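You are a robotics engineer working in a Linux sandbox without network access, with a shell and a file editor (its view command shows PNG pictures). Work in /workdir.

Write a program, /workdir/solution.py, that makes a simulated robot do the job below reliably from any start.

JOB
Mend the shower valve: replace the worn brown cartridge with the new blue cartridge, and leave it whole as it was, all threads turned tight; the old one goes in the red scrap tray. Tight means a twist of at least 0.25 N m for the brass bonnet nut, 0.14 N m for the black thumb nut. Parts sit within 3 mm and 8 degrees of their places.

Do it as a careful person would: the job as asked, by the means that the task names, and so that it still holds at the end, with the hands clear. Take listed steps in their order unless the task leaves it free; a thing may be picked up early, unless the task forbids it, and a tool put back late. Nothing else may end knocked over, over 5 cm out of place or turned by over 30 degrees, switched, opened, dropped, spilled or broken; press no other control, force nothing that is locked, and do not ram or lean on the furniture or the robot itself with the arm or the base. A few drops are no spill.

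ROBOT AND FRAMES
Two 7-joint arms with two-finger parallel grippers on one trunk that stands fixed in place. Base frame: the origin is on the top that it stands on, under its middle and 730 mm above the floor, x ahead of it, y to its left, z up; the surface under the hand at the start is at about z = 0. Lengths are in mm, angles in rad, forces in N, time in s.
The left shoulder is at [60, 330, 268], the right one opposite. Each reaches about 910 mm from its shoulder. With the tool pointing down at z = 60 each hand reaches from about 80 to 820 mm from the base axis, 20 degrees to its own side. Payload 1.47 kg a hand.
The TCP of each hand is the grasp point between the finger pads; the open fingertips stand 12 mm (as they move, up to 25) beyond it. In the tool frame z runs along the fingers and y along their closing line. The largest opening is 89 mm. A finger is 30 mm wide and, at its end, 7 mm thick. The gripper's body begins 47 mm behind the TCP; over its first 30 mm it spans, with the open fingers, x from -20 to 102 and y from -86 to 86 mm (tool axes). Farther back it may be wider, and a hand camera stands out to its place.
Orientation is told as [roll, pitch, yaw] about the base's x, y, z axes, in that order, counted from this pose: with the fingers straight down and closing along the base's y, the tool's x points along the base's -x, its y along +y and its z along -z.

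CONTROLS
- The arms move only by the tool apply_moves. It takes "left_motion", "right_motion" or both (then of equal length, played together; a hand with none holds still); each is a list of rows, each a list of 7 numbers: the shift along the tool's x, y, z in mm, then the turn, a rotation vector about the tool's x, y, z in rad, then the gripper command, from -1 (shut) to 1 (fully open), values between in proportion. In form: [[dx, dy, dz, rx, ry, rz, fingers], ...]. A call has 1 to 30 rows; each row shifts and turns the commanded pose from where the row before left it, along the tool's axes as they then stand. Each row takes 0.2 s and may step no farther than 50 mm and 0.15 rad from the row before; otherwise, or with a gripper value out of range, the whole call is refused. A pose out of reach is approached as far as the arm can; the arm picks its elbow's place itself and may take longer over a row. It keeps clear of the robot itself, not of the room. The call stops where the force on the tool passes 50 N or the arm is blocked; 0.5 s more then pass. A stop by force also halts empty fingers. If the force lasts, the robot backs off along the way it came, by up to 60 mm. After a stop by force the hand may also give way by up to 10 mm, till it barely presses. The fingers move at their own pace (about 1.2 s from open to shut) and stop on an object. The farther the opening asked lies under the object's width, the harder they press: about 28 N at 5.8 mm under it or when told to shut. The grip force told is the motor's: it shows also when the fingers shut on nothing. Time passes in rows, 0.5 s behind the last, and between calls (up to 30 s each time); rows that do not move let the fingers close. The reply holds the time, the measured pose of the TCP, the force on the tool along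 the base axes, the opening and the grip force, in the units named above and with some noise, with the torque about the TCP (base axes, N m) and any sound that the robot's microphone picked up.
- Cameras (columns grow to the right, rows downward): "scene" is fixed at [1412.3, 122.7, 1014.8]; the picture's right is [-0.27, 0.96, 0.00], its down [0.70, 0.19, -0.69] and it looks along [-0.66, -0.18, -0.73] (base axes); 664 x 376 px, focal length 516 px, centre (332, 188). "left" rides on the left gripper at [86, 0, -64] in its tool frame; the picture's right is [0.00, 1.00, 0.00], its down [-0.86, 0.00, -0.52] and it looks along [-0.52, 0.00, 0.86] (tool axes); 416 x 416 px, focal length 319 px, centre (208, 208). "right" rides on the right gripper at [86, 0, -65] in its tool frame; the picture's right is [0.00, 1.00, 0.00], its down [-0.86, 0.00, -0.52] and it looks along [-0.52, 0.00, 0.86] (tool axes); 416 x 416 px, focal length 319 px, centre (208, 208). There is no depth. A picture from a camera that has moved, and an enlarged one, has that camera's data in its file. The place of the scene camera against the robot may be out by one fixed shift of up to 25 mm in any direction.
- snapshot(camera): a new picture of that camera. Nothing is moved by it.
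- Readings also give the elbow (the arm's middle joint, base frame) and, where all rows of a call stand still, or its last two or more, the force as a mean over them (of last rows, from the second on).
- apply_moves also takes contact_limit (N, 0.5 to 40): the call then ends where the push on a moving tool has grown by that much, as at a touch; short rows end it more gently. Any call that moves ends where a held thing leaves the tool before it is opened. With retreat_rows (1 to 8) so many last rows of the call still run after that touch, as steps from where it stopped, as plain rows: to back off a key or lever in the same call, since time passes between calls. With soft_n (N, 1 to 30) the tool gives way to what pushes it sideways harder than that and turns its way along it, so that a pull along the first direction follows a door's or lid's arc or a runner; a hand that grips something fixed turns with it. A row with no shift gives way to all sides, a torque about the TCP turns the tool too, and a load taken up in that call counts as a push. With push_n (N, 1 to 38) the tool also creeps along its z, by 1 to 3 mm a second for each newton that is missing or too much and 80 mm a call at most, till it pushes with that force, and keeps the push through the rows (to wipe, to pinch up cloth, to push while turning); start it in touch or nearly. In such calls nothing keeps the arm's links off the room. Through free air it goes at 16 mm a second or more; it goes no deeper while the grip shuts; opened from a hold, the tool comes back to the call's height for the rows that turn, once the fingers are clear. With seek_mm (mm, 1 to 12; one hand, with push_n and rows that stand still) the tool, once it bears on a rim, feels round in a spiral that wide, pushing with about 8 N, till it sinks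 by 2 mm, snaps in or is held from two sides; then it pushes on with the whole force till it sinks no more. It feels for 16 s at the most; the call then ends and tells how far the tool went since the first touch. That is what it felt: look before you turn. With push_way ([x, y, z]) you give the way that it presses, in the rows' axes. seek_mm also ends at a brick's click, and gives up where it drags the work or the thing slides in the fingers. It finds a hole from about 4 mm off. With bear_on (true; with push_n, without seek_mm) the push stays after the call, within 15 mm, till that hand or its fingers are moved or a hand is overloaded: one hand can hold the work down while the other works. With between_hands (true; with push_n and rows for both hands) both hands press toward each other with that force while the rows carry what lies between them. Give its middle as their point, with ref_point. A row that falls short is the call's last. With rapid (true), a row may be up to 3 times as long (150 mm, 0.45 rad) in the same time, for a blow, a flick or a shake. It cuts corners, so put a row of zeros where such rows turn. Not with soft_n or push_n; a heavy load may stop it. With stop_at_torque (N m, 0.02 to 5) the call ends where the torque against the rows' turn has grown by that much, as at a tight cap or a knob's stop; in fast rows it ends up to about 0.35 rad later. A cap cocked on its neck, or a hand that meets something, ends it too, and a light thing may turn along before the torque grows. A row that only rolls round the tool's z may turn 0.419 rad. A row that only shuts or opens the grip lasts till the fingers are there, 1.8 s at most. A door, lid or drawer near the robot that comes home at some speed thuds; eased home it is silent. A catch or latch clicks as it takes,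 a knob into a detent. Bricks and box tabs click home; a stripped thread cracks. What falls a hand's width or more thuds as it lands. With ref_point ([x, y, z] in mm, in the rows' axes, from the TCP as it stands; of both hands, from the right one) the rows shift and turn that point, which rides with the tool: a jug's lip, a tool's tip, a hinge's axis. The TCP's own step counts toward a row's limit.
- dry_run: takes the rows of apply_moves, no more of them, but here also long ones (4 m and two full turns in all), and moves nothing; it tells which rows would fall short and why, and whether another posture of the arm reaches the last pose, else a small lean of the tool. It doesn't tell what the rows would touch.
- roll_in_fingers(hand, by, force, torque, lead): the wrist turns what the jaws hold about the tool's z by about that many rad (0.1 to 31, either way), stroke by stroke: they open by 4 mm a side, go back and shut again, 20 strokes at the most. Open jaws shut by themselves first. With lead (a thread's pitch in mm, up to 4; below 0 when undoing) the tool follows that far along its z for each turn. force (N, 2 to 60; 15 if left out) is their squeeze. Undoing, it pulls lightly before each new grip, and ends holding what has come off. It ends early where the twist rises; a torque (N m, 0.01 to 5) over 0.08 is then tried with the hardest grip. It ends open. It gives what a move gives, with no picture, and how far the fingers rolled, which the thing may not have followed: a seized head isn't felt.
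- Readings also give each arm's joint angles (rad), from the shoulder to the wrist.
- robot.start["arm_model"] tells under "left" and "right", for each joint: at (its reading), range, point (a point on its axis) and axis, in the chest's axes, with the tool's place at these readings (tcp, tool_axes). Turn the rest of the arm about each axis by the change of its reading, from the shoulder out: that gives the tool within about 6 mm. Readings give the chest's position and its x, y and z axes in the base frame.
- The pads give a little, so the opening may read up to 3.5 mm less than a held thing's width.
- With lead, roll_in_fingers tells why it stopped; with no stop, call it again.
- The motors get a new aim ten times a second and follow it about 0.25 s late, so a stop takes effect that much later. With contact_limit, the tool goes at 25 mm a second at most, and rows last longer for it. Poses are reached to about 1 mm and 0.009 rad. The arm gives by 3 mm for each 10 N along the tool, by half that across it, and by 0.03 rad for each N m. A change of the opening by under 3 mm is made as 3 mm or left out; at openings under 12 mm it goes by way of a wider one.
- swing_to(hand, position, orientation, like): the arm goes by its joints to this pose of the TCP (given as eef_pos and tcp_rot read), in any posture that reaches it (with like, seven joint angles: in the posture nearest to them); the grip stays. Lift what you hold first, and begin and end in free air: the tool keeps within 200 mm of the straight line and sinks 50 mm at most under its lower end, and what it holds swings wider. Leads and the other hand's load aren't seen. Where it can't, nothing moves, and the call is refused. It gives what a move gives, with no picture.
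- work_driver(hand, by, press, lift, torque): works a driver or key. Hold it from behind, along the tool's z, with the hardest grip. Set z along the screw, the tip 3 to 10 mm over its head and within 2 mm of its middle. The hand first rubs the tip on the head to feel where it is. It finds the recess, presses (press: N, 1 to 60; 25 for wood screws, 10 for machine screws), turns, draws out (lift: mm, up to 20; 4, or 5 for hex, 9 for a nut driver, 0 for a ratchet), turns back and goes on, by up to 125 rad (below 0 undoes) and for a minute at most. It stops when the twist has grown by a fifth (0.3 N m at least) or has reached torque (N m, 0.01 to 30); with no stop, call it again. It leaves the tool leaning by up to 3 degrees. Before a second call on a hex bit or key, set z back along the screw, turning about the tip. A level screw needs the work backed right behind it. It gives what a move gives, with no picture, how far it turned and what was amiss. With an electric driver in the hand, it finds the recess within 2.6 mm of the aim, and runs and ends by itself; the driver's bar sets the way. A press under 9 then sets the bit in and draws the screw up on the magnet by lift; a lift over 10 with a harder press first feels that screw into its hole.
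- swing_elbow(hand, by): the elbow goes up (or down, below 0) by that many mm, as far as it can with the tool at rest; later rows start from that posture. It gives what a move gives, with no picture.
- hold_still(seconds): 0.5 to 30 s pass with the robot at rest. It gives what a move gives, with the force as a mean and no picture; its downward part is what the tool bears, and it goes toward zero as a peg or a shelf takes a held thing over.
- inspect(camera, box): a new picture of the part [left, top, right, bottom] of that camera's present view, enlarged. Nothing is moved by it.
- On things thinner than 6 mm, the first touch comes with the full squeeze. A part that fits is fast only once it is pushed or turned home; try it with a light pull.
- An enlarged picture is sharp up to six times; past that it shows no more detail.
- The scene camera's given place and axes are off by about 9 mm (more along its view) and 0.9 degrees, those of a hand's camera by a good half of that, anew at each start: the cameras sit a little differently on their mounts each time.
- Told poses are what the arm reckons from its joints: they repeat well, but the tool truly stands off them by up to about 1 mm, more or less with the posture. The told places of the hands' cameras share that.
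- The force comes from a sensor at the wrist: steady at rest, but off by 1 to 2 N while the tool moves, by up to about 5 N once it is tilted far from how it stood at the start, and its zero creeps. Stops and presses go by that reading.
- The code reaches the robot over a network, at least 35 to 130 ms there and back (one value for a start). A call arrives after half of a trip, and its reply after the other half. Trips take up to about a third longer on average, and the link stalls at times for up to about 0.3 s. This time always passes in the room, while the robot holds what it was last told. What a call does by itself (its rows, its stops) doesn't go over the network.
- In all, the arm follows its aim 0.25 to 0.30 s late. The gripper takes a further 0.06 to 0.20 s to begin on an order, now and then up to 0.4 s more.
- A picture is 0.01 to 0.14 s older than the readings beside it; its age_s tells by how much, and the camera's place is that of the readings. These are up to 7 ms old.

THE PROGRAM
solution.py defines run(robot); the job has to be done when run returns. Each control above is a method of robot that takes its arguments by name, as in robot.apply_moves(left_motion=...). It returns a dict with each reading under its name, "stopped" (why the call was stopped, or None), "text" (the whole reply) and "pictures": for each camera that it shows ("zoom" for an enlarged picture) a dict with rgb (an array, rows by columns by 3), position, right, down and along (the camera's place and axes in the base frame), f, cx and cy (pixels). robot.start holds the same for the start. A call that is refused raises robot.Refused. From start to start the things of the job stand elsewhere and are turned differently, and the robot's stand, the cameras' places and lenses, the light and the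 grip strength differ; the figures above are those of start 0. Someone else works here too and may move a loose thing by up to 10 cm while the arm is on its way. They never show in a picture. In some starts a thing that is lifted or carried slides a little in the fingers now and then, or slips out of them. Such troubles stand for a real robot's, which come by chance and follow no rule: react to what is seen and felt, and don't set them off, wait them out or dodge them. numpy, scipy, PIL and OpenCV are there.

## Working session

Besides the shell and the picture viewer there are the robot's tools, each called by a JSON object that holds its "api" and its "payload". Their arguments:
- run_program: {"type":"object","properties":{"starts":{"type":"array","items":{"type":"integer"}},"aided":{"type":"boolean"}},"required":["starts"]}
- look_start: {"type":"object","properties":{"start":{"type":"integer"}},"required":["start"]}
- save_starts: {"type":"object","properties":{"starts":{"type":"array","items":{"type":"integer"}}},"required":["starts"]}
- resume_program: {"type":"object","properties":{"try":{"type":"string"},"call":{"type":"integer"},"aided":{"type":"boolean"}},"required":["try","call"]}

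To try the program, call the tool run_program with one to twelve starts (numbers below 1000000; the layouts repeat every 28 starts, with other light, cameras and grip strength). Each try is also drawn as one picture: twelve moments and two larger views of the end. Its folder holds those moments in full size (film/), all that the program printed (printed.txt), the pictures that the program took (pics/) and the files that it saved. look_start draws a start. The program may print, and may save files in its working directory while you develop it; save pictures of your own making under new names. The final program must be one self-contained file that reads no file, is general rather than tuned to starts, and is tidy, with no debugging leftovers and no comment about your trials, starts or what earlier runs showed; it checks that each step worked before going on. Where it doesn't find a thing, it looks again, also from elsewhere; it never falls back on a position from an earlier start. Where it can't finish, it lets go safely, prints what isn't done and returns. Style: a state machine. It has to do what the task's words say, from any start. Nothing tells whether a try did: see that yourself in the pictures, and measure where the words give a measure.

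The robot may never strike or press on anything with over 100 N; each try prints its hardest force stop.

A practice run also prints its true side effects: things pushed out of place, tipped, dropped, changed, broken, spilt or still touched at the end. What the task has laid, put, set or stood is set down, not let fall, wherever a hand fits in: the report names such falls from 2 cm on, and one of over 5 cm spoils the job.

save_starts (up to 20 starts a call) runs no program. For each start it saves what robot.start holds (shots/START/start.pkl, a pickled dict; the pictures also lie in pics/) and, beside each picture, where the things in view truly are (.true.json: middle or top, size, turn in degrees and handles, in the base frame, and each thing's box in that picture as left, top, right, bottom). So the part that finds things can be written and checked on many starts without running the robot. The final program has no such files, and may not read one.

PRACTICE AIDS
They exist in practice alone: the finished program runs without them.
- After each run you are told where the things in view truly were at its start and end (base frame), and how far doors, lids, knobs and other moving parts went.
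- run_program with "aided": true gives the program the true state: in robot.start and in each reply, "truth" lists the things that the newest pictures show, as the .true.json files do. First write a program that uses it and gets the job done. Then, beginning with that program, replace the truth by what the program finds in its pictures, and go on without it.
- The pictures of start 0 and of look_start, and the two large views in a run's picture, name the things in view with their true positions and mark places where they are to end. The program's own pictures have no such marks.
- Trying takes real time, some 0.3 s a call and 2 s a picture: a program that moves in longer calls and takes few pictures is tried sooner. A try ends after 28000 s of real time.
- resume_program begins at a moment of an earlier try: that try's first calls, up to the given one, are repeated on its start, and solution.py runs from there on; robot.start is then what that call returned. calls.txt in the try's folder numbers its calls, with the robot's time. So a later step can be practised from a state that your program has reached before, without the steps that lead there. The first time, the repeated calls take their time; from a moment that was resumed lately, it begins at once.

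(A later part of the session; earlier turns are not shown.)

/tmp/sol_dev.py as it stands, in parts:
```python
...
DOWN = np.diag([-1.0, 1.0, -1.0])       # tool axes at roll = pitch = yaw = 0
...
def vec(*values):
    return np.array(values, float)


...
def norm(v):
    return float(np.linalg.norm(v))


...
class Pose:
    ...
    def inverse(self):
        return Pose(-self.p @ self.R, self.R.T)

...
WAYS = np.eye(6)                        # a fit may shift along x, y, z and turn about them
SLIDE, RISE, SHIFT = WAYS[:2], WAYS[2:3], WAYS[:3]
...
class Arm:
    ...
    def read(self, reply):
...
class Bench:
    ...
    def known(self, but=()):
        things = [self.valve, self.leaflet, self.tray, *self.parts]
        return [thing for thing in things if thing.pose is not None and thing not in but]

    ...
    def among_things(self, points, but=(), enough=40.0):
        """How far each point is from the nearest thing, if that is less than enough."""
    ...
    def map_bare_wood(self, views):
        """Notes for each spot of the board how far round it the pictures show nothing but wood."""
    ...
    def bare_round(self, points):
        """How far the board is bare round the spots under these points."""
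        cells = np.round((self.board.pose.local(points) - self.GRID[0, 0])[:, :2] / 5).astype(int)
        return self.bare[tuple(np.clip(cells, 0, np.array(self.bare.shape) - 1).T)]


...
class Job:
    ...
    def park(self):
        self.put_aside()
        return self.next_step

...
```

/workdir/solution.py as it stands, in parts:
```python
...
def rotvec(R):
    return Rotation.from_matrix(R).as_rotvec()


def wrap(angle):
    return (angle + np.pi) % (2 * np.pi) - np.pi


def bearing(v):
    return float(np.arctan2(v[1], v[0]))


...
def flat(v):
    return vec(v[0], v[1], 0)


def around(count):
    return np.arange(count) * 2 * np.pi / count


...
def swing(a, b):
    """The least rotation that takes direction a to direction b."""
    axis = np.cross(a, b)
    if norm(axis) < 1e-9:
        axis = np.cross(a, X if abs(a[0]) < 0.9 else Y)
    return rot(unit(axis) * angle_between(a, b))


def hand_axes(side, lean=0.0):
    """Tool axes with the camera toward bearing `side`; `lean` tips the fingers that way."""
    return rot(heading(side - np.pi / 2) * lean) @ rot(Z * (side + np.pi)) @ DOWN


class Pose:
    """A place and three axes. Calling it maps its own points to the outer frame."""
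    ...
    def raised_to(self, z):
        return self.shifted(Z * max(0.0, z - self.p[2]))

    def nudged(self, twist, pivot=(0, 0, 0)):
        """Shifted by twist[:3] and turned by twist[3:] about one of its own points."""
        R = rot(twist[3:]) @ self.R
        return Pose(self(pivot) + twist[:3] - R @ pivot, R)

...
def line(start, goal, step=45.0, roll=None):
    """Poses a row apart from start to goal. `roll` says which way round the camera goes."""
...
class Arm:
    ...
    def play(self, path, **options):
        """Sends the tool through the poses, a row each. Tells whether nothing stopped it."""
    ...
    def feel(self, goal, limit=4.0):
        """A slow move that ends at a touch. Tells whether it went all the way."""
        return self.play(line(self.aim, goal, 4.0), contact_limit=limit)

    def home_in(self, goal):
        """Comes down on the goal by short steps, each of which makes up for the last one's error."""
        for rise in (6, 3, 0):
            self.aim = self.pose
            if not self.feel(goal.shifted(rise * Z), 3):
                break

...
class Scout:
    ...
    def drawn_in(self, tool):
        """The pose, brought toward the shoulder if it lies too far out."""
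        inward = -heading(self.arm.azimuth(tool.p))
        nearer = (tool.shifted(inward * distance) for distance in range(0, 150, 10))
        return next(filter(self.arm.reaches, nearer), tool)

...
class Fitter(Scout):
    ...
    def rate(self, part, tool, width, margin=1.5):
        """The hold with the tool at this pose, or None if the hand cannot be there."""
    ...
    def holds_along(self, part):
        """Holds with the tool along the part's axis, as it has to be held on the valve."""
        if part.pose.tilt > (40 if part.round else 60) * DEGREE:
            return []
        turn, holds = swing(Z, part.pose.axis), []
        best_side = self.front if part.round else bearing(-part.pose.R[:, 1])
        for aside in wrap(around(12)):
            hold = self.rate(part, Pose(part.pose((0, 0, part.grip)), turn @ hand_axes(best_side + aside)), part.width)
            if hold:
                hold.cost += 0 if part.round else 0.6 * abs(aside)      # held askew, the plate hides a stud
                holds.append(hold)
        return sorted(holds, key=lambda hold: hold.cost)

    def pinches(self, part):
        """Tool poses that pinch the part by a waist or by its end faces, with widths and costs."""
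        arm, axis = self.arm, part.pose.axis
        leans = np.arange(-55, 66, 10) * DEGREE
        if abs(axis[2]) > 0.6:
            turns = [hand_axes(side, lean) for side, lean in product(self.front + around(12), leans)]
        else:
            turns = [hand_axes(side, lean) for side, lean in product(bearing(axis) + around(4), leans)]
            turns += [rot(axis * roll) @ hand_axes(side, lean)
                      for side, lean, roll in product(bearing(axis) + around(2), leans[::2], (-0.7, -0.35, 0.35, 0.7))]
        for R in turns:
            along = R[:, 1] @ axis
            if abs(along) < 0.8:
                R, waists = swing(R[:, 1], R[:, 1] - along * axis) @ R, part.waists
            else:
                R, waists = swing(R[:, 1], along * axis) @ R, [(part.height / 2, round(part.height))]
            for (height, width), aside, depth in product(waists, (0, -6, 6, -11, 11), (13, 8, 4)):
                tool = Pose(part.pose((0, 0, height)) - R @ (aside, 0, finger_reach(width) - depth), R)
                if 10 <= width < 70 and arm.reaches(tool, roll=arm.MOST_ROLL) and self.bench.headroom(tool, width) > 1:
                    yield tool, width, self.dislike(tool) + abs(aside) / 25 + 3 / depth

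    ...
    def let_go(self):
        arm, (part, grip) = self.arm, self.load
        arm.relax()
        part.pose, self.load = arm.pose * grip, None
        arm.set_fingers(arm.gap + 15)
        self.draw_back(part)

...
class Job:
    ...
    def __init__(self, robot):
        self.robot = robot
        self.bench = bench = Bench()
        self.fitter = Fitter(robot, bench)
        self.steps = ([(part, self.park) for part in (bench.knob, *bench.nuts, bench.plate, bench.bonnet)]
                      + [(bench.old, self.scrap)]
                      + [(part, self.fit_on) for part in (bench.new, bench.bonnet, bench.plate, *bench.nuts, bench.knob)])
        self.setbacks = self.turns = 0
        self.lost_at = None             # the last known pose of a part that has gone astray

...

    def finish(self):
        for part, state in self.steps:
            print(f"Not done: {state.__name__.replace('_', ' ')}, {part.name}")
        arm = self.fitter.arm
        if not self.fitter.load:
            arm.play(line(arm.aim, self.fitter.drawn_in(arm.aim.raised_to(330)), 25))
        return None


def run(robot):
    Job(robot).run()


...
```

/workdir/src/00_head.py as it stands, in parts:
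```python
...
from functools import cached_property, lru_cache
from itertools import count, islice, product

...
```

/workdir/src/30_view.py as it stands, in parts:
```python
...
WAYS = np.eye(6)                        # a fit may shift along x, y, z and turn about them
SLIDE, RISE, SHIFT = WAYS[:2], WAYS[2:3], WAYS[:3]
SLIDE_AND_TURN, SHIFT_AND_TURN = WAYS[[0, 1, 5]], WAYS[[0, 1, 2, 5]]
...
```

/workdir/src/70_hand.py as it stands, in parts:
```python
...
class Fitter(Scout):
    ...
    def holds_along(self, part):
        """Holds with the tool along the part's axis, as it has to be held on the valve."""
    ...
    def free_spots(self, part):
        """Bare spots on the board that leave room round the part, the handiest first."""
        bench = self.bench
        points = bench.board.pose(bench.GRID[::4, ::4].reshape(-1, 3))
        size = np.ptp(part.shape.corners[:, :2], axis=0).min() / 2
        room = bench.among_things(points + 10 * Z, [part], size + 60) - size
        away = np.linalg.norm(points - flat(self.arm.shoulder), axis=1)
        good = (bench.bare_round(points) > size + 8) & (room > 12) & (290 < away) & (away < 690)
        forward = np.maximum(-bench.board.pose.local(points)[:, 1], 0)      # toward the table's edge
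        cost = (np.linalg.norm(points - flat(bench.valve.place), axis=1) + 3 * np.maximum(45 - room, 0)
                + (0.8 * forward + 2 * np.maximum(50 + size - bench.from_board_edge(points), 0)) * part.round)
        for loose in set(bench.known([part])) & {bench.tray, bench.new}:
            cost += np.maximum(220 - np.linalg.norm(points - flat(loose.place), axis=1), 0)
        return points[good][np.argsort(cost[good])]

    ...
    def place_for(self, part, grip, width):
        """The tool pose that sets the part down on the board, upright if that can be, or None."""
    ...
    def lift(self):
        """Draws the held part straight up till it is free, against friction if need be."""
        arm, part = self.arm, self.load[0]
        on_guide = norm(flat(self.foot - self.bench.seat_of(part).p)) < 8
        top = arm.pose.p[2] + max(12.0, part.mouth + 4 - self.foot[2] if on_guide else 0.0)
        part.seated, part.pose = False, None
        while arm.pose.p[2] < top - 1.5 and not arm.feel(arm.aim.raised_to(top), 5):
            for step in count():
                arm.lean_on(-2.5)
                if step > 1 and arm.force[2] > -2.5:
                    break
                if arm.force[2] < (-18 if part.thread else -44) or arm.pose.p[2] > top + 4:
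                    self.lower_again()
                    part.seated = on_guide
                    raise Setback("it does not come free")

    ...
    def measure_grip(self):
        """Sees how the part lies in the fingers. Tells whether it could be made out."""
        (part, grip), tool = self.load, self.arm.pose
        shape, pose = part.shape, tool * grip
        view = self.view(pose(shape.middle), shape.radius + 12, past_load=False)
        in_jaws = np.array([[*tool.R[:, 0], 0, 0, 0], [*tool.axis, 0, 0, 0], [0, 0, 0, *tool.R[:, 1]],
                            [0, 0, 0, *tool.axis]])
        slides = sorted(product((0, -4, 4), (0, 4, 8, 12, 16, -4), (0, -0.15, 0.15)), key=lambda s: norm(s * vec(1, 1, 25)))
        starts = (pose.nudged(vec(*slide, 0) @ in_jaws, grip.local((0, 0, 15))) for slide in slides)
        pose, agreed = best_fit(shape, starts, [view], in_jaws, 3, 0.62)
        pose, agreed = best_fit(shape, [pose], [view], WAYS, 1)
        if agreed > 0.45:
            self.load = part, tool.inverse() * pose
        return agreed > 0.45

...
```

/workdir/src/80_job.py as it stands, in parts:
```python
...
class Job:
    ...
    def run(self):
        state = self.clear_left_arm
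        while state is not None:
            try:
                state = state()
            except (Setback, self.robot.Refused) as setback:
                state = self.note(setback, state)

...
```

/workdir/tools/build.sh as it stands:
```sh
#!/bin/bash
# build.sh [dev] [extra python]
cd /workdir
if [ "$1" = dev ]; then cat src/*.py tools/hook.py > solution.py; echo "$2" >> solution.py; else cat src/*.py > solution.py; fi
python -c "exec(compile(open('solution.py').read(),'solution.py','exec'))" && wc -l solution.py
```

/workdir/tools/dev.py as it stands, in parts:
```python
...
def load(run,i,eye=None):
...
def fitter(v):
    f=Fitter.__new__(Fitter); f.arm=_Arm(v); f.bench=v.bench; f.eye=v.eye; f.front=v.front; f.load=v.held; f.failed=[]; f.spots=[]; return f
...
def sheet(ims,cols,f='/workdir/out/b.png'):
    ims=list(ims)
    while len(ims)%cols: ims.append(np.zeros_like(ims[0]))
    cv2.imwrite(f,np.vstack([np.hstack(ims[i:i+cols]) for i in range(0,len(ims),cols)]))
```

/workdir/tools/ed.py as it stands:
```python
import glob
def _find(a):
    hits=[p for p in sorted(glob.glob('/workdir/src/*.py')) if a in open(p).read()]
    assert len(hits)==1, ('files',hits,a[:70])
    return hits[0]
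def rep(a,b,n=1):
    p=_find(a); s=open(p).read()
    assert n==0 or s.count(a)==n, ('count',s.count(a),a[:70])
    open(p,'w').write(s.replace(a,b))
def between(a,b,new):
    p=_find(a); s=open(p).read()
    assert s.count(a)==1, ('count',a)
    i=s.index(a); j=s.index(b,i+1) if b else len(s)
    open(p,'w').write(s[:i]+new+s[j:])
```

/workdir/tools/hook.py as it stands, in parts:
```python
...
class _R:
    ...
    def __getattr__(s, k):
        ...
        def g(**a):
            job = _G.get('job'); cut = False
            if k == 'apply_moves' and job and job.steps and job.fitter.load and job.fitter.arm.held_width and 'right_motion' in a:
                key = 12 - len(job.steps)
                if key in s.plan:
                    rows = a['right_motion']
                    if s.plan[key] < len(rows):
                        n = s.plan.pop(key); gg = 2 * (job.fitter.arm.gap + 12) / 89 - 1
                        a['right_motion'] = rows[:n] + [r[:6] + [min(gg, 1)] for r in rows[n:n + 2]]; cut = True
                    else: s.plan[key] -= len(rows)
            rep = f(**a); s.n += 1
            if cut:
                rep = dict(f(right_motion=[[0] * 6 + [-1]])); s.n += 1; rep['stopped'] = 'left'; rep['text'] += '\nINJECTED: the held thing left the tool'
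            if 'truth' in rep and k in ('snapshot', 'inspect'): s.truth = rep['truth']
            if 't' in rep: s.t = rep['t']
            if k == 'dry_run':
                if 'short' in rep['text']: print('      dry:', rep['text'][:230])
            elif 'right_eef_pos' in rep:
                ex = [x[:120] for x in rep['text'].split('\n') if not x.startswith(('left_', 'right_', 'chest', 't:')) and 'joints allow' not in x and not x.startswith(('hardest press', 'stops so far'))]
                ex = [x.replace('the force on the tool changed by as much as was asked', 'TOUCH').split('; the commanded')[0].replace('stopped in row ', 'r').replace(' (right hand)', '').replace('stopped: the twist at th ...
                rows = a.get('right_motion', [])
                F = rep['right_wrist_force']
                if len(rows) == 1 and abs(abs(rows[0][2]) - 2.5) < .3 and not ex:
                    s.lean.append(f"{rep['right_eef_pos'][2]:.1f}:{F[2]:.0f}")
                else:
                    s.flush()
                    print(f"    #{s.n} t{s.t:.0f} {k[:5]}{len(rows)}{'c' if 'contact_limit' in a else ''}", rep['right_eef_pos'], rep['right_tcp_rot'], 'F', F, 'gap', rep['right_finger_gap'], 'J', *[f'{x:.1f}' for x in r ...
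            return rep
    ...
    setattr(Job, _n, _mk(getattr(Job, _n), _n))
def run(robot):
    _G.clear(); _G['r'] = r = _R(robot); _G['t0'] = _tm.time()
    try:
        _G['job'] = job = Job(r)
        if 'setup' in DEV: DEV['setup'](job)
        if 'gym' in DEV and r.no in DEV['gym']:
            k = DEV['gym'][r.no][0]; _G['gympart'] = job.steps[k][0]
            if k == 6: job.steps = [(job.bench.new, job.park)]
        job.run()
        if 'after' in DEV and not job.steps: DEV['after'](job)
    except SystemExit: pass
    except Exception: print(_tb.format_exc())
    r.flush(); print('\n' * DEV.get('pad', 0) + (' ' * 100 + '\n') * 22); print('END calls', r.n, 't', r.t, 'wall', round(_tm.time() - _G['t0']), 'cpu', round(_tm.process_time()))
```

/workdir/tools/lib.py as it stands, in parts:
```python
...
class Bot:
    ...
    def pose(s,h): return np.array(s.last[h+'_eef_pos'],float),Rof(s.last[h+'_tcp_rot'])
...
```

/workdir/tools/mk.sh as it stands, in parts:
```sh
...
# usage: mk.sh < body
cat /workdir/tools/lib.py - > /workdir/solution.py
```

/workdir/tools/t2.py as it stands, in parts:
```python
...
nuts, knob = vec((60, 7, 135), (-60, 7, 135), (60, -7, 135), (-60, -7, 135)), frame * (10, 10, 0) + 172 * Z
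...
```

View /workdir/runs/030_start32/film.png

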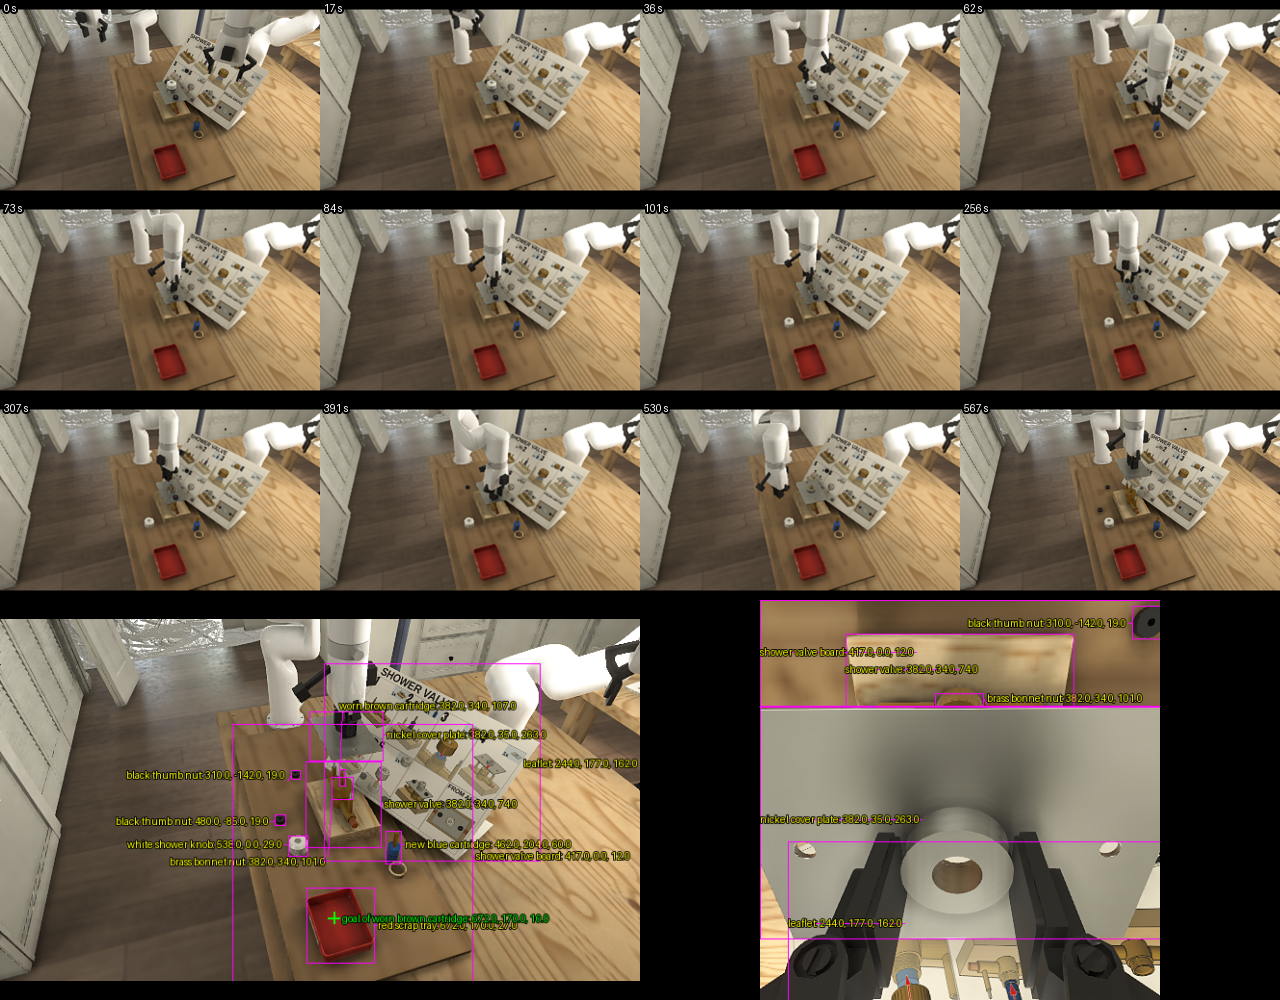

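```bash
cd /workdir && cat > /tmp/a.py <<'E'
exec(open('/workdir/tools/dev.py').read())
def setup(r,i):
    v=load(r,i); b=v.bench; f=fitter(v)
    b0=load(r,11).bench
    views=[load(r,k) for k in range(5)]
    for w in views: w.eye=v.eye
    b0.map_bare_wood(views); b.bare=b0.bare
    return v,b,f
def plan(b,f,part,k=1.0):
    im=np.zeros((760,900,3),np.uint8)
    px=lambda p:(int(450-p[1]*0.9),int(760-(p[0]-50)*0.9))
    G=b.board.pose(b.GRID.reshape(-1,3))
    for g,d in zip(G,b.bare.ravel()):
        cv2.circle(im,px(g),3,(int(min(255,30+3*d)),)*3 if d>0 else (0,0,90),-1)
    for t in b.known():
        for h in t.shape.hulls:
            cv2.polylines(im,[cv2.convexHull(np.array([px(p) for p in t.pose(h)]))],True,(0,255,255),1)
    for s in f.free_spots(part): cv2.circle(im,px(s),3,(0,255,0),-1)
    for r in (290,690): cv2.circle(im,px(f.arm.shoulder),int(r*0.9),(255,100,0),1)
    return im
if __name__=='__main__':
    v,b,f=setup('030_start32',15); a=plan(b,f,b.plate); print(len(f.free_spots(b.plate)))
    v,b,f=setup('030_start32',11); c=plan(b,f,b.plate); print(len(f.free_spots(b.plate)))
    sheet([a,c],2)
E
cp /tmp/a.py tools/park.py; python /tmp/a.py; for s in 31 33 43 44 45 46 47 48 49 63 66; do echo -n "$s: "; sed -n '/== fit_on \[cover plate\]/,/== check_seat/p' runs/030_start$s/printed.txt | grep -E "fit \(|grip|TOUCH" | sed -e 's/tilt0.0@0//' -e 's/ F .*r/ r/' -e 's/  */ /g' | tail -3 | cut -c1-90 | tr '\n' '|'; echo; done
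```

```text
2
24
31:  grip [ 1.07 0.12 30.08] tilt [-0.64 0.27] spin -90.6 True| fit (v42) (P[452.59 35.35 0. ] yaw44.9 0.60)| #334 t1042 apply6c [452.3, 35.5, 149.5] [0.004, -0.017, 2.337] r6: TOUCH|
33:  fit (v42) (P[ 523.34 -106.02 159.02] tilt0.4@-161 yaw43.0 0.80)| grip [-0.52 -0.14 32.48] tilt [-0.29 -0.05] spin -87.3 True| #333 t994 apply6c [523.5, -107.4, 151.6] [-0.002, -0.003, 2.405] r6: TOUCH|
43:  grip [-0.77 0.15 34.42] tilt [-0.28 0.13] spin -86.4 True| fit (v33) (P[ 523.3 -106.26 0. ] yaw45.2 0.49)| #302 t946 apply6c [524.2, -106.6, 154.1] [0.007, -0.009, 2.428] r6: TOUCH|
44:  grip [-0.07 0.13 29.93] tilt [-0.24 0.15] spin -90.3 True| fit (v33) (P[488.03 -71.05 0. ] yaw44.9 0.61)| #290 t946 apply6c [488.2, -70.8, 149.2] [0.001, -0.007, 2.349] r6: TOUCH|
45:  grip [-1.24 0.27 30.57] tilt [0.03 0.17] spin -90.1 True| fit (v33) (P[ 594.52 -105.55 0. ] yaw45.2 0.66)| #286 t946 apply6c [595.4, -106.0, 150.8] [0.005, 0.0, 2.356] r6: TOUCH|
46:  grip [-1.41 0.18 29.74] tilt [-0.27 -0.46] spin -90.1 True| fit (v34) (P[ 524.38 -106.15 0. ] yaw45.0 0.52)| #310 t986 apply6c [525.9, -107.2, 149.2] [-0.003, -0.002, 2.356] r6: TOUCH|
47:  grip [ 0.17 0.22 30.12] tilt [-0.31 0.02] spin -89.9 True| fit (v34) (P[381.82 35.49 0. ] yaw44.8 0.60)| #309 t968 apply6c [381.8, 35.6, 149.2] [0.0, -0.009, 2.352] r6: TOUCH|
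48:  grip [ 0.38 0.12 29.63] tilt [-0.06 -0.11] spin -90.1 True| fit (v34) (P[ 593.18 -105.78 0. ] yaw44.9 0.60)| #307 t980 apply6c [593.1, -105.7, 149.2] [-0.005, -0.005, 2.347] r6: TOUCH|
49:  grip [ 0.98 0.22 30.53] tilt [-0.61 -0.28] spin -90.4 True| fit (v33) (P[488.54 -71. 0. ] yaw45.0 0.48)| #294 t958 apply6c [488.0, -70.4, 149.9] [-0.005, -0.012, 2.344] r6: TOUCH|
63:  grip [ 0.69 0.26 28.93] tilt [-0.22 -0.13] spin -89.9 True| fit (v33) (P[ 523.49 -106. 0. ] yaw44.9 0.57)| #295 t939 apply6c [523.6, -105.3, 148.4] [-0.004, 0.002, 2.354] r6: TOUCH|
66:  grip [ 0.18 0.09 30.75] tilt [ 0.04 -0.1 ] spin -89.8 True| fit (v40) (P[ 594.26 -105.71 0. ] yaw44.8 0.51)| #332 t1023 apply6c [594.5, -105.5, 149.7] [-0.005, 0.002, 2.351] r6: TOUCH|
```

View /workdir/out/b.png

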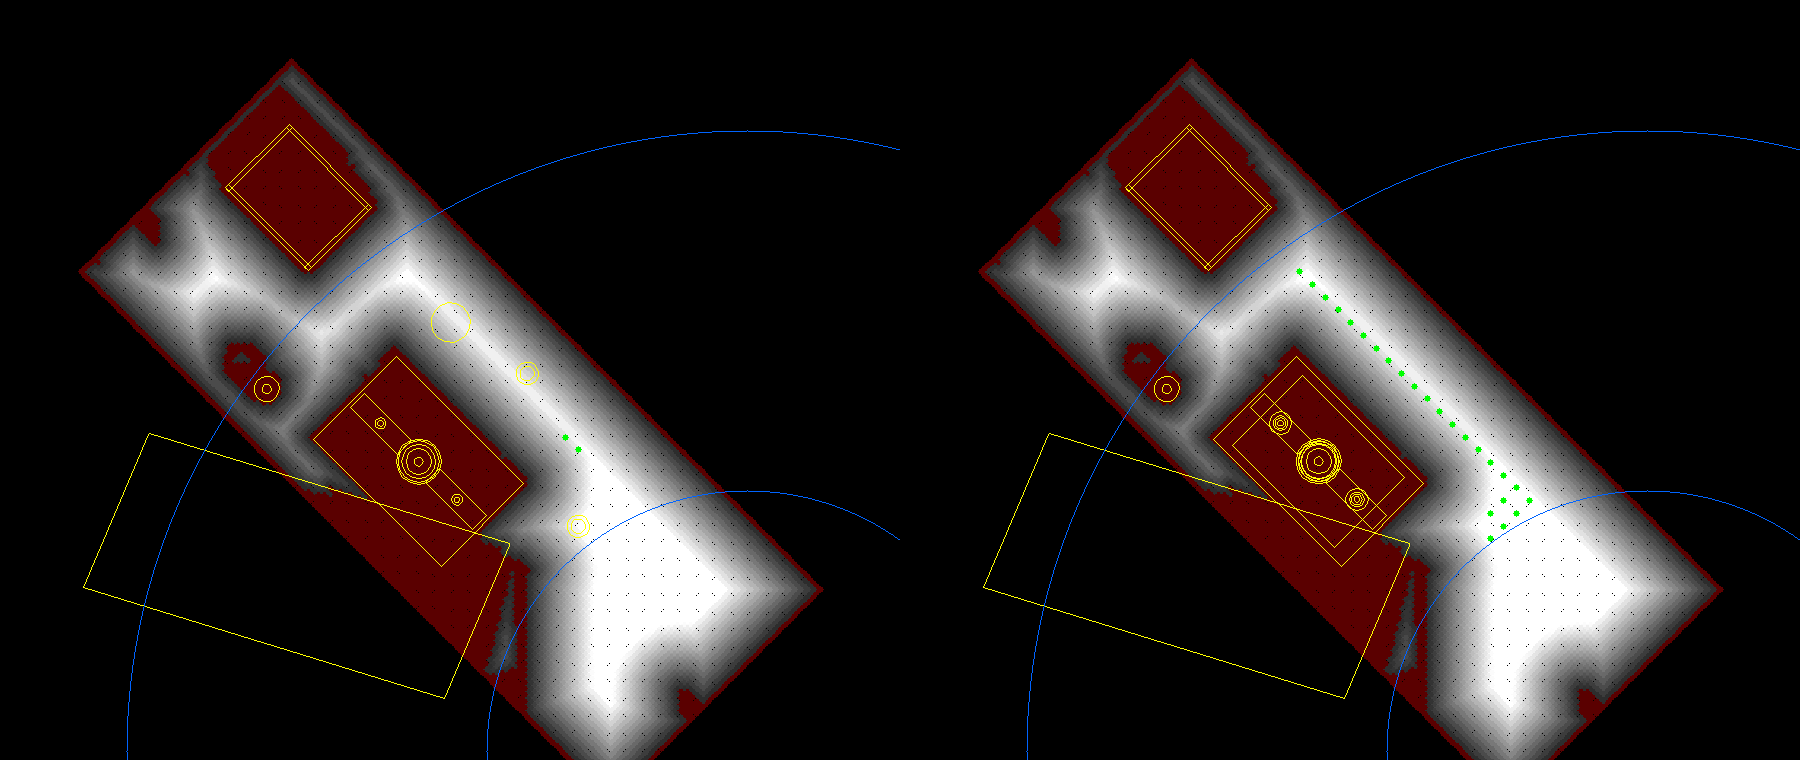

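```bash
cd /workdir && cat > /tmp/e.py <<'E'
exec(open('/workdir/tools/ed.py').read())
rep('''        room = bench.among_things(points + 10 * Z, [part], size + 60) - size
''','''        room = bench.among_things(points + 10 * Z, [part], size + 60) - size
        if part.round and bench.plate.seated:           # keep the roomiest spot free for the plate
            spots = self.free_spots(bench.plate)
            for kept in spots[np.argsort(-bench.bare_round(spots), kind="stable")[:1]]:
                room = np.minimum(room, np.linalg.norm(points - kept, axis=1) - bench.plate.shape.radius - size)
''')
E
python /tmp/e.py; cat > tools/parksim.py <<'E'
exec(open('/workdir/tools/park.py').read().split("if __name__")[0])
import os
runs=sorted(glob.glob('/workdir/runs/0[23][0-9]_start*'))
by={}
for d in runs:
    r=os.path.basename(d); s=int(r.split('start')[1])
    if r[:3]>='022' and os.path.exists(d+'/v012.pkl'): by.setdefault(s%28,[]).append(r)
print('missing',[l for l in range(28) if l not in by])
ims=[]
for L in sorted(by):
  for r in by[L][-2:]:
    try:
        i=next(i for i in range(8,25) if load(r,i).bench.new.pose is not None and load(r,i).bench.tray.pose is not None)
    except Exception as e: print(L,r,'skip'); continue
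    v=load(r,i); b=v.bench; f=fitter(v); f.load=None
    if not b.knob.seated: print(L,r,'skip2'); continue
    views=[load(r,k) for k in range(5)]
    for w in views: w.eye=v.eye
    b.map_bare_wood(views); out=[]
    for part in (b.knob,*b.nuts,b.plate,b.bonnet):
        h=f.holds_along(part)[0]; grip=h.tool.inverse()*part.pose; part.seated=False; part.pose=None
        n=len(f.free_spots(part)); pl=f.place_for(part,grip,part.width)
        if pl is None: out.append(f'{part.name}:NONE'); continue
        part.pose=pl*grip; out.append(f'{n}@{part.pose.p[:2].round().astype(int)}')
    nh=[len(f.holds_along(p)) for p in (b.knob,*b.nuts,b.plate,b.bonnet) if p.pose is not None]
    print(L,r,*out,nh,len(f.free_spots(b.new)))
    if L in (3,4,19,16) and r==by[L][-1]: ims.append(cv2.resize(plan(b,f,b.new),None,fx=.6,fy=.6,interpolation=cv2.INTER_AREA))
sheet(ims,2)
E
python tools/parksim.py
```

```text
missing [25, 27]
0 027_start0 87@[ 681 -141] 106@[ 624 -226] 97@[ 524 -296] 57@[ 355 -267] 63@[ 454 -310] [11, 11, 11, 11, 12] 99
0 029_start28 85@[ 679 -143] 94@[ 325 -185] 90@[ 622 -227] 61@[ 438 -327] 40@[ 565 -284] [11, 11, 11, 12, 11] 69
1 027_start1 96@[ 678 -139] 110@[ 622 -225] 101@[ 523 -296] 56@[ 353 -268] 68@[ 452 -310] [11, 11, 11, 11, 12] 102
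1 029_start29 95@[ 678 -140] 111@[ 622 -225] 102@[ 523 -296] 56@[ 353 -268] 68@[ 452 -310] [11, 11, 11, 11, 12] 101
2 028_start2 89@[ 678 -143] 102@[ 621 -227] 93@[ 324 -184] 61@[ 437 -326] 44@[678 -30] [11, 11, 12, 12, 12] 84
2 029_start30 95@[ 679 -140] 111@[ 623 -225] 102@[679 -27] 68@[ 382 -268] 65@[ 552 -268] [11, 11, 12, 11, 11] 87
3 027_start3 79@[608  -1] 85@[268 -58] 76@[551 -86] 38@[ 367 -185] 23@[ 495 -143] [12, 11, 12, 11, 11] 52
3 030_start31 77@[607   0] 88@[254 -42] 82@[551 -85] 43@[ 367 -184] 27@[ 494 -142] [12, 12, 12, 11, 11] 55
4 027_start4 71@[494 -70] 66@[550  15] 57@[ 452 -112] 10@[ 325 -184] 29@[536 114] [12, 11, 12, 12, 11] 43
4 030_start32 73@[536  -1] 67@[479 -86] 58@[564  84] 11@[ 324 -185] 26@[ 437 -128] [11, 12, 11, 12, 12] 44
5 023_start5 77@[ 636 -213] 92@[ 325 -184] 87@[ 566 -283] 59@[ 438 -326] 36@[ 693 -128] [11, 12, 11, 12, 11] 65
5 030_start33 76@[ 636 -212] 90@[ 325 -184] 86@[ 565 -283] 58@[ 438 -326] 35@[ 692 -127] [11, 12, 11, 12, 11] 65
6 028_start6 66@[ 707 -211] 79@[ 594 -296] 70@[ 396 -183] 71@[ 467 -310] 44@[ 354 -282] [11, 12, 11, 12, 11] 82
6 029_start34 59@[ 708 -212] 74@[ 396 -185] 68@[ 637 -283] 78@[ 510 -326] 50@[ 397 -270] [11, 11, 11, 12, 11] 75
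7 029_start35 91@[ 677 -144] 102@[ 324 -186] 98@[ 621 -229] 61@[ 394 -285] 71@[ 550 -272] [11, 12, 11, 11, 11] 88
7 030_start63 86@[ 678 -141] 103@[ 325 -183] 98@[ 621 -226] 61@[ 437 -325] 40@[636  14] [11, 12, 11, 12, 10] 79
8 029_start36 59@[ 706 -211] 73@[ 395 -183] 67@[ 635 -282] 78@[ 508 -325] 50@[ 395 -268] [11, 11, 11, 12, 11] 75
9 025_start9 68@[ 706 -212] 79@[ 593 -297] 70@[ 395 -184] 71@[ 466 -311] 44@[ 353 -283] [11, 12, 11, 12, 11] 82
9 029_start37 65@[ 706 -212] 79@[ 593 -297] 70@[ 395 -184] 71@[ 466 -311] 44@[ 352 -283] [11, 12, 11, 12, 11] 82
10 029_start38 64@[ 708 -211] 79@[ 637 -282] 70@[ 397 -182] 78@[ 510 -324] 50@[ 397 -267] [11, 11, 11, 12, 11] 76
10 030_start66 65@[ 706 -210] 79@[ 593 -295] 70@[ 395 -181] 71@[ 466 -309] 44@[ 353 -280] [11, 12, 11, 12, 11] 82
11 027_start11 85@[ 679 -142] 99@[ 325 -184] 94@[ 622 -226] 61@[ 438 -325] 41@[ 566 -283] [11, 11, 11, 12, 11] 72
11 029_start39 86@[ 679 -143] 98@[ 325 -184] 93@[ 622 -227] 61@[ 438 -326] 41@[ 565 -284] [11, 11, 11, 12, 11] 72
12 027_start12 91@[ 679 -141] 106@[ 623 -226] 97@[ 524 -296] 57@[ 354 -268] 64@[ 453 -310] [11, 11, 11, 11, 12] 96
12 029_start40 89@[ 679 -141] 100@[ 623 -226] 91@[ 524 -297] 57@[ 354 -269] 62@[ 453 -311] [11, 11, 12, 11, 12] 92
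13 027_start13 78@[679 -71] 94@[ 622 -156] 85@[ 523 -226] 62@[ 354 -198] 55@[ 453 -240] [11, 11, 11, 11, 11] 84
13 029_start41 80@[678 -72] 93@[ 622 -157] 84@[622  69] 72@[ 381 -199] 58@[ 551 -199] [11, 11, 7, 11, 11] 73
14 025_start14 88@[ 679 -142] 107@[ 325 -183] 102@[ 622 -227] 61@[ 438 -325] 43@[637  14] [11, 12, 11, 12, 11] 80
14 029_start42 74@[ 492 -311] 114@[ 693 -144] 108@[ 621 -214] 38@[ 380 -252] 55@[ 407 -366] [12, 11, 11, 11, 11] 91
15 025_start15 92@[ 676 -144] 101@[ 322 -186] 97@[ 619 -229] 61@[ 393 -285] 72@[ 549 -271] [11, 12, 11, 11, 11] 87
15 030_start43 93@[ 677 -142] 101@[ 323 -186] 97@[ 620 -227] 61@[ 394 -284] 71@[ 550 -270] [11, 12, 11, 11, 11] 87
16 027_start16 92@[ 643 -107] 102@[ 304 -164] 96@[ 587 -192] 43@[ 403 -291] 41@[601  48] [11, 11, 11, 11, 10] 72
16 030_start44 91@[ 644 -106] 103@[ 304 -162] 97@[ 587 -191] 42@[ 403 -290] 38@[601  49] [11, 11, 11, 11, 10] 72
17 025_start17 68@[ 707 -212] 79@[ 594 -296] 70@[ 396 -183] 71@[ 467 -310] 44@[ 354 -282] [11, 12, 11, 12, 11] 82
17 030_start45 55@[ 708 -211] 74@[ 397 -184] 68@[ 638 -282] 78@[ 511 -325] 50@[ 397 -269] [11, 11, 11, 12, 11] 75
18 023_start18 89@[ 680 -141] 107@[ 624 -226] 98@[ 525 -297] 57@[ 355 -268] 64@[ 454 -311] [11, 11, 11, 11, 12] 99
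18 030_start46 88@[ 679 -141] 107@[ 326 -184] 102@[ 623 -226] 61@[ 439 -325] 44@[ 566 -283] [11, 12, 11, 12, 11] 77
19 023_start19 57@[197 -56] 76@[494 -69] 67@[536   1] 17@[ 296 -155] 20@[ 423 -112] [12, 12, 11, 11, 12] 41
19 030_start47 59@[212 -70] 76@[495 -71] 67@[537  -1] 15@[ 310 -169] 19@[ 424 -113] [12, 12, 11, 12, 12] 43
20 023_start20 69@[ 706 -212] 78@[ 593 -297] 69@[ 395 -184] 71@[ 465 -311] 44@[ 352 -283] [11, 12, 11, 12, 11] 82
20 030_start48 65@[ 706 -212] 79@[ 593 -296] 70@[ 395 -183] 71@[ 466 -310] 44@[ 353 -282] [11, 12, 11, 12, 11] 82
21 030_start49 93@[ 643 -106] 105@[ 304 -163] 99@[ 587 -191] 42@[ 403 -290] 42@[601  49] [11, 11, 11, 11, 11] 73
22 027_start22 86@[623  28] 113@[ 680 -142] 104@[ 637 -212] 69@[ 382 -269] 68@[ 566 -255] [10, 11, 11, 11, 11] 91
23 023_start23 88@[ 679 -142] 104@[679 -29] 99@[ 325 -184] 65@[ 396 -283] 73@[ 608 -213] [11, 12, 12, 11, 11] 87
24 023_start24 65@[ 708 -213] 79@[ 594 -297] 70@[ 397 -183] 71@[ 467 -311] 44@[ 354 -282] [11, 12, 11, 12, 11] 82
26 023_start26 94@[637  15] 121@[ 679 -141] 112@[ 637 -212] 69@[ 382 -268] 67@[ 566 -254] [11, 11, 11, 11, 11] 92
```

```bash
cd /workdir && sed -n '/== fit_on \[cover plate\]/,/== check_seat/p' runs/030_start33/printed.txt | sed -e 's/ J .*E [-0-9/]*//' | cut -c1-170 | head -48
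```

```text
== fit_on [cover plate] call 310 t970 wall2463
    #311 t974 apply19 [488.5, -70.9, 281.3] [0.0, 0.0, 2.358] F [0.7, -0.5, -1.5] gap 40.0
    fit (v40) (P[488.14 -70.52 251.97] tilt0.3@159 yaw44.7 0.80)
    fit (v40) (P[488.24 -70.41 251.97] tilt0.3@151 yaw44.7 0.81)
  grip [-0.53 -0.17 29.33] tilt [-0.26  0.07] spin -89.6 True
    #313 t975 apply1 [488.3, -71.3, 281.1] [-0.002, 0.0, 2.358] F [0.9, -0.5, -1.7] gap 40.0
    fit (v41) (P[ 522.66 -106.96    0.  ] tilt0.0@0 yaw45.1 0.57)
  aim_at_guide cover plate -> P[ 522.66 -106.96  118.  ] tilt0.0@0 yaw45.1 cpu0.0
    #315 t977 apply6 [523.4, -107.6, 191.9] [-0.002, 0.0, 2.358] F [0.7, -0.4, -1.6] gap 40.0
    #316 t978 apply1 [523.2, -107.6, 192.2] [-0.002, 0.0, 2.358] F [0.8, -0.4, -1.7] gap 40.0
    #317 t979 apply1 [523.1, -107.8, 190.2] [-0.004, -0.009, 2.368] F [0.7, -0.5, -1.6] gap 40.0
    #318 t980 apply4c [523.2, -106.9, 174.7] [0.007, -0.004, 2.367] F [0.8, -0.5, -1.8] gap 40.0
    #319 t981 apply1c [522.8, -108.7, 171.0] [0.004, -0.002, 2.361] F [1.1, -0.5, -1.9] gap 40.0
    #320 t982 apply1c [522.1, -107.3, 168.9] [0.004, -0.002, 2.361] F [0.9, -0.4, -2.1] gap 40.0 r1: TOUCH
    #321 t983 apply6c [522.5, -107.2, 168.8] [0.004, -0.002, 2.361] F [0.9, -0.3, -1.7] gap 40.0 r2: TOUCH
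      lean 168.5:2 168.4:7
    #324 t986 apply1 [523.4, -106.6, 168.6] [-0.004, -0.002, 2.367] F [0.9, 0.0, 1.4] gap 40.0
    #325 t986 apply1 [523.9, -106.3, 168.9] [-0.005, -0.004, 2.367] F [0.9, -0.3, -1.2] gap 40.0
    #326 t987 apply3 [523.5, -106.7, 191.5] [-0.007, -0.002, 2.367] F [0.6, -0.4, -2.0] gap 40.0
    fit (v42) (P[ 523.41 -106.05  159.13] tilt0.6@-159 yaw42.9 0.79)
    fit (v42) (P[ 523.34 -106.02  159.02] tilt0.4@-161 yaw43.0 0.80)
  grip [-0.52 -0.14 32.48] tilt [-0.29 -0.05] spin -87.3 True
    #328 t988 apply1 [523.6, -108.2, 195.3] [-0.002, -0.005, 2.405] F [0.8, -0.6, -1.9] gap 40.0
    #329 t989 apply1 [522.4, -107.1, 193.5] [-0.002, -0.003, 2.405] F [0.6, -0.5, -1.7] gap 40.0
    #330 t991 apply5c [523.1, -107.7, 177.2] [-0.002, -0.003, 2.404] F [0.5, -0.3, -1.6] gap 40.0
      lean 174.6:-2
    #332 t992 apply1c [522.6, -106.9, 172.0] [-0.002, -0.003, 2.405] F [0.7, -0.1, -1.8] gap 40.0
    #333 t994 apply6c [523.5, -107.4, 151.6] [-0.002, -0.003, 2.405] F [0.8, 0.0, -0.6] gap 40.0 r6: TOUCH
      lean 151.5:3 151.5:6 151.4:12 151.4:14 151.2:18 149.3:18 147.9:18 146.5:20 146.3:23
    #343 t1002 apply1 [523.3, -107.8, 145.3] [-0.009, 0.004, 2.403] F [-3.0, -2.3, 27.3] gap 40.0 heard: snap
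      lean 145.3:29 145.3:34 145.2:37
    #347 t1005 apply1 [523.4, -107.8, 145.3] [-0.01, 0.002, 2.403] F [5.0, 1.6, -2.7] gap 40.0
    #348 t1005 apply1 [523.4, -107.8, 145.3] [-0.01, 0.002, 2.403] F [1.4, 0.2, 0.2] gap 40.0
    #349 t1006 apply1 [523.4, -107.0, 145.0] [-0.012, 0.003, 2.398] F [0.5, -0.1, 0.0] gap 54.2
    #350 t1007 apply2 [523.1, -107.8, 165.5] [-0.014, 0.005, 2.398] F [0.6, -0.5, 0.2] gap 54.2
== check_seat [cover plate] call 350 t1007 wall2562
```

```bash
cd /workdir && cat > /tmp/a.py <<'E'
exec(open('/workdir/tools/dev.py').read())
import ast
def nums(s): return vec(*map(float,re.findall(r'-?\d+\.?\d*(?:e-?\d+)?',s)))
for run in ('029','030'):
    res=[]; seq=[]
    for d in sorted(glob.glob(f'/workdir/runs/{run}_start*')):
        L=open(d+'/printed.txt').read().split('\n'); state=None
        for l in L:
            if l.startswith('== '): state='fit' if l.startswith('== fit_on') else None; seat=None; cur=[]
            if state!='fit': continue
            if l.startswith('  grip'):
                if seat is None: g=nums(l.split('tilt')[0])
            if l.startswith('  aim_at_guide'): seat=nums(l.split('P[')[1].split(']')[0]); name=l.split()[1:3]
            m=re.match(r'\s+#\d+ t\d+ apply(\d+)(c?) (\[.*?\]) (\[.*?\])',l)
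            if m and seat is not None:
                p=vec(*ast.literal_eval(m[3])); R=Rotation.from_euler('xyz',ast.literal_eval(m[4])).as_matrix()@DOWN
                e=(p+R@g-seat); cur.append(norm(e[:2]))
                if m[2]=='c' and ('TOUCH' in l or e[2]<3): res.append((name[-1],norm(e[:2]),e[2])); seq.append(cur); state=None
    E=np.array([r[1] for r in res]); print(run,len(E),'mean',E.mean().round(2),'p90',np.percentile(E,90).round(2),'max',np.sort(E)[-4:].round(2))
    for k in (5,4,3,2,1):
        x=np.array([s[-k] for s in seq if len(s)>=k]); print('   step -%d'%k,len(x),x.mean().round(2),np.percentile(x,90).round(2))
E
python /tmp/a.py
```

```text
029 63 mean 0.45 p90 0.77 max [1.02 1.16 1.23 1.79]
   step -5 1 1.53 1.53
   step -4 8 1.22 1.51
   step -3 63 0.69 1.06
   step -2 63 0.59 0.96
   step -1 63 0.45 0.77
030 66 mean 0.43 p90 0.73 max [0.95 0.97 1.02 1.04]
   step -5 57 0.68 1.07
   step -4 66 0.59 0.89
   step -3 66 0.58 0.98
   step -2 66 0.62 1.02
   step -1 66 0.43 0.73
```

```bash
cd /workdir && cat > /tmp/e.py <<'E'
exec(open('/workdir/tools/ed.py').read())
rep('''        """Comes down on the goal by short steps, each of which makes up for the last one's error."""
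        for rise in (6, 3, 0):
            self.aim = self.pose
''','''        """Comes down on the goal by short steps, each of which makes up for half of the last one's error."""
        for rise in (6, 3, 0):
            self.aim = self.aim.nudged(np.r_[self.pose.p - self.aim.p, rotvec(self.pose.R @ self.aim.R.T)] / 2)
''')
between('''        turn, holds = swing(Z, part.pose.axis), []''','''    def pinches(self, part):''','''        turn, holds = swing(Z, part.pose.axis), []
        keeps_turn = part in (self.bench.plate, self.bench.knob)        # held from its front, it goes back as it was
        front = bearing(-part.pose.R[:, 1]) if keeps_turn else self.front
        for aside in wrap(around(12)):
            hold = self.rate(part, Pose(part.pose((0, 0, part.grip)), turn @ hand_axes(front + aside)), part.width)
            if hold:
                hold.cost += 0.6 * abs(aside) * keeps_turn
                holds.append(hold)
        return sorted(holds, key=lambda hold: hold.cost)

''')
rep('''        self.steps = ([(part, self.park) for part in (bench.knob, *bench.nuts, bench.plate, bench.bonnet)]
                      + [(bench.old, self.scrap)]
                      + [(part, self.fit_on) for part in (bench.new, bench.bonnet, bench.plate, *bench.nuts, bench.knob)])
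''','''        off = [(part, self.park) for part in (bench.knob, *bench.nuts, bench.plate, bench.bonnet)]
        on = [(part, self.fit_on) for part in (bench.new, bench.bonnet, bench.plate, *bench.nuts, bench.knob)]
        scrapped = [(bench.old, self.scrap)]
        self.steps = off + scrapped + on + scrapped     # the last is a look that it still lies in the tray
''')
between('''    def finish(self):''','''def run(robot):''','''    def finish(self):
        for part, state in self.steps:
            print(f"Not done: {state.__name__.replace('_', ' ')}, {part.name}")
        fitter, arm = self.fitter, self.fitter.arm
        if fitter.load:
            arm.feel(Pose(flat(arm.aim.p), arm.aim.R), 3)
            fitter.let_go()
        arm.play(line(arm.aim, fitter.drawn_in(arm.aim.raised_to(330)), 25))
        return None


''')
E
python /tmp/e.py; sed -i 's/key = 12 - len(job.steps)/key = 13 - len(job.steps)/' tools/hook.py; tools/build.sh; cat > tools/lint.py <<'E'
import ast,re,collections
s=open('/workdir/solution.py').read(); t=ast.parse(s)
for i,l in enumerate(s.split('\n'),1):
    if len(l)>120: print('long',i,len(l),l.strip()[:90])
    if l!=l.rstrip(): print('trail',i)
words=collections.Counter(re.findall(r'[A-Za-z_]\w*',re.sub(r'""".*?"""|#.*','',s,flags=re.S) if False else s))
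uses=collections.Counter(); defs=set()
for n in ast.walk(t):
    if isinstance(n,ast.Name): (uses.update([n.id]) if isinstance(n.ctx,ast.Load) else defs.add(n.id))
    elif isinstance(n,ast.Attribute): (uses.update([n.attr]) if isinstance(n.ctx,ast.Load) else defs.add(n.attr))
    elif isinstance(n,(ast.FunctionDef,ast.ClassDef)): defs.add(n.name)
    elif isinstance(n,ast.alias): defs.add(n.asname or n.name)
print('unused',sorted(d for d in defs if not uses[d]))
for f in ast.walk(t):
    if isinstance(f,ast.FunctionDef):
        st={n.id for n in ast.walk(f) if isinstance(n,ast.Name) and isinstance(n.ctx,ast.Store)}|{a.arg for a in f.args.args}
        ld={n.id for n in ast.walk(f) if isinstance(n,ast.Name) and isinstance(n.ctx,ast.Load)}
        if st-ld-{'_','self'}: print(f.name,st-ld-{'_','self'})
import builtins
top={n.id for b in t.body if not isinstance(b,(ast.FunctionDef,ast.ClassDef)) for n in ast.walk(b) if isinstance(n,ast.Name) and isinstance(n.ctx,ast.Store)}|{b.name for b in t.body if isinstance(b,(ast.FunctionDef,ast.ClassDef))}|{a.asname or a.name for n in t.body if isinstance(n,(ast.Import,ast.ImportFrom)) for a in n.names}
for b in t.body:
    for f in ([b] if isinstance(b,ast.FunctionDef) else [x for x in getattr(b,'body',[]) if isinstance(x,ast.FunctionDef)]):
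        st={n.id for n in ast.walk(f) if isinstance(n,ast.Name) and isinstance(n.ctx,ast.Store)}|{n.arg for n in ast.walk(f) if isinstance(n,ast.arg)}|{n.name for n in ast.walk(f) if isinstance(n,(ast.FunctionDef,ast.ExceptHandler))}
        ld={n.id for n in ast.walk(f) if isinstance(n,ast.Name) and isinstance(n.ctx,ast.Load)}
        bad=ld-st-top-set(dir(builtins))
        if bad: print('undefined',f.name,bad)
        if (st-{f.name})&top: print('shadows',f.name,(st-{f.name})&top)
attrs={n.attr for n in ast.walk(t) if isinstance(n,ast.Attribute) and isinstance(n.ctx,ast.Load)}
print('foreign attrs',sorted(attrs-defs))
E
python tools/lint.py
```

```text
1999 solution.py
long 1657 124 slides = sorted(product((0, -4, 4), (0, 4, 8, 12, 16, -4), (0, -0.15, 0.15)), key=lambda s
unused ['SHIFT', '_', '__add__', '__call__', '__mul__']
shadows around {'count'}
shadows raised_to {'z'}
shadows at {'z', 'r'}
shadows distance {'z', 'r'}
shadows outline {'z', 'count', 'r'}
shadows turned_part {'z', 'r'}
shadows rectangle {'z'}
shadows at_height {'z'}
shadows colour {'r'}
shadows sample {'count'}
shadows solve {'count'}
shadows line {'count'}
undefined reaches {'SURE_ROLL'}
shadows learn_wood {'r'}
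shadows slip_over {'r'}
foreign attrs ['BORDER_REPLICATE', 'CC_STAT_AREA', 'DIST_L2', 'GaussianBlur', 'INTER_LINEAR', 'MORPH_BLACKHAT', 'MORPH_OPEN', 'Refused', 'Rodrigues', 'Sobel', 'T', '__name__', 'abs', 'all', 'any', 'append', 'apply_moves', 'arange', 'arccos', 'arctan2', 'argmax', 'argsort', 'array', 'as_euler', 'as_matrix', 'as_rotvec', 'asarray', 'ascontiguousarray', 'astype', 'c_', 'ceil', 'clip', 'concatenate', 'connectedComponentsWithStats', 'convexHull', 'cos', 'cross', 'diag', 'dilate', 'distanceTransform', 'dot', 'dry_run', 'erode', 'fillConvexPoly', 'float32', 'from_euler', 'from_matrix', 'full', 'geomspace', 'get', 'group', 'hypot', 'index', 'indices', 'inf', 'insert', 'inspect', 'int32', 'interp', 'linalg', 'linspace', 'log', 'max', 'maximum', 'mean', 'median', 'mgrid', 'min', 'minimum', 'morphologyEx', 'moveaxis', 'ndindex', 'ones', 'outer', 'pi', 'pop', 'ptp', 'pyrDown', 'r_', 'remap', 'replace', 'reshape', 'sign', 'sin', 'snapshot', 'sort', 'sqrt', 'subtract', 'sum', 'tolist', 'transpose', 'uint8', 'unique', 'vstack', 'where', 'zeros']
```

```bash
cd /workdir && cat > /tmp/e.py <<'E'
exec(open('/workdir/tools/ed.py').read())
rep('''SLIDE, RISE, SHIFT = WAYS[:2], WAYS[2:3], WAYS[:3]''','''SLIDE, RISE = WAYS[:2], WAYS[2:3]''')
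rep('''from itertools import count, islice, product''','''from itertools import islice, product''')
rep('''            for step in count():''','''            for step in range(100):''')
rep('''        slides = sorted(product((0, -4, 4), (0, 4, 8, 12, 16, -4), (0, -0.15, 0.15)), key=lambda s: norm(s * vec(1, 1, 25)))
''','''        slides = sorted(product((0, -4, 4), (0, 4, 8, 12, 16, -4), (0, -0.15, 0.15)),
                        key=lambda slide: norm(slide * vec(1, 1, 25)))
''')
rep('''        for part, state in self.steps:
            print(''','''        for part, state in self.steps[:-1] or self.steps:
            print(''')
rep('''            except (Setback, self.robot.Refused) as setback:''','''            except (Setback, self.robot.Refused, ValueError, cv2.error) as setback:''')
E
python /tmp/e.py; tools/build.sh; python tools/lint.py | grep -v "shadows\|foreign"; sed -i "s/print('\\\\n' \* DEV.get('pad', 0) + (' ' \* 100 + '\\\\n') \* 22); /print('.' * 2100); /" tools/hook.py; tail -1 tools/hook.py | cut -c1-120; tools/build.sh dev "DEV.update(tmax=2600, quiet=True)"
```

```text
2000 solution.py
unused ['_', '__add__', '__call__', '__mul__']
undefined reaches {'SURE_ROLL'}
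    r.flush(); print('.' * 2100); print('END calls', r.n, 't', r.t, 'wall', round(_tm.time() - _G['t0']), 'cpu', round(_
2169 solution.py
```

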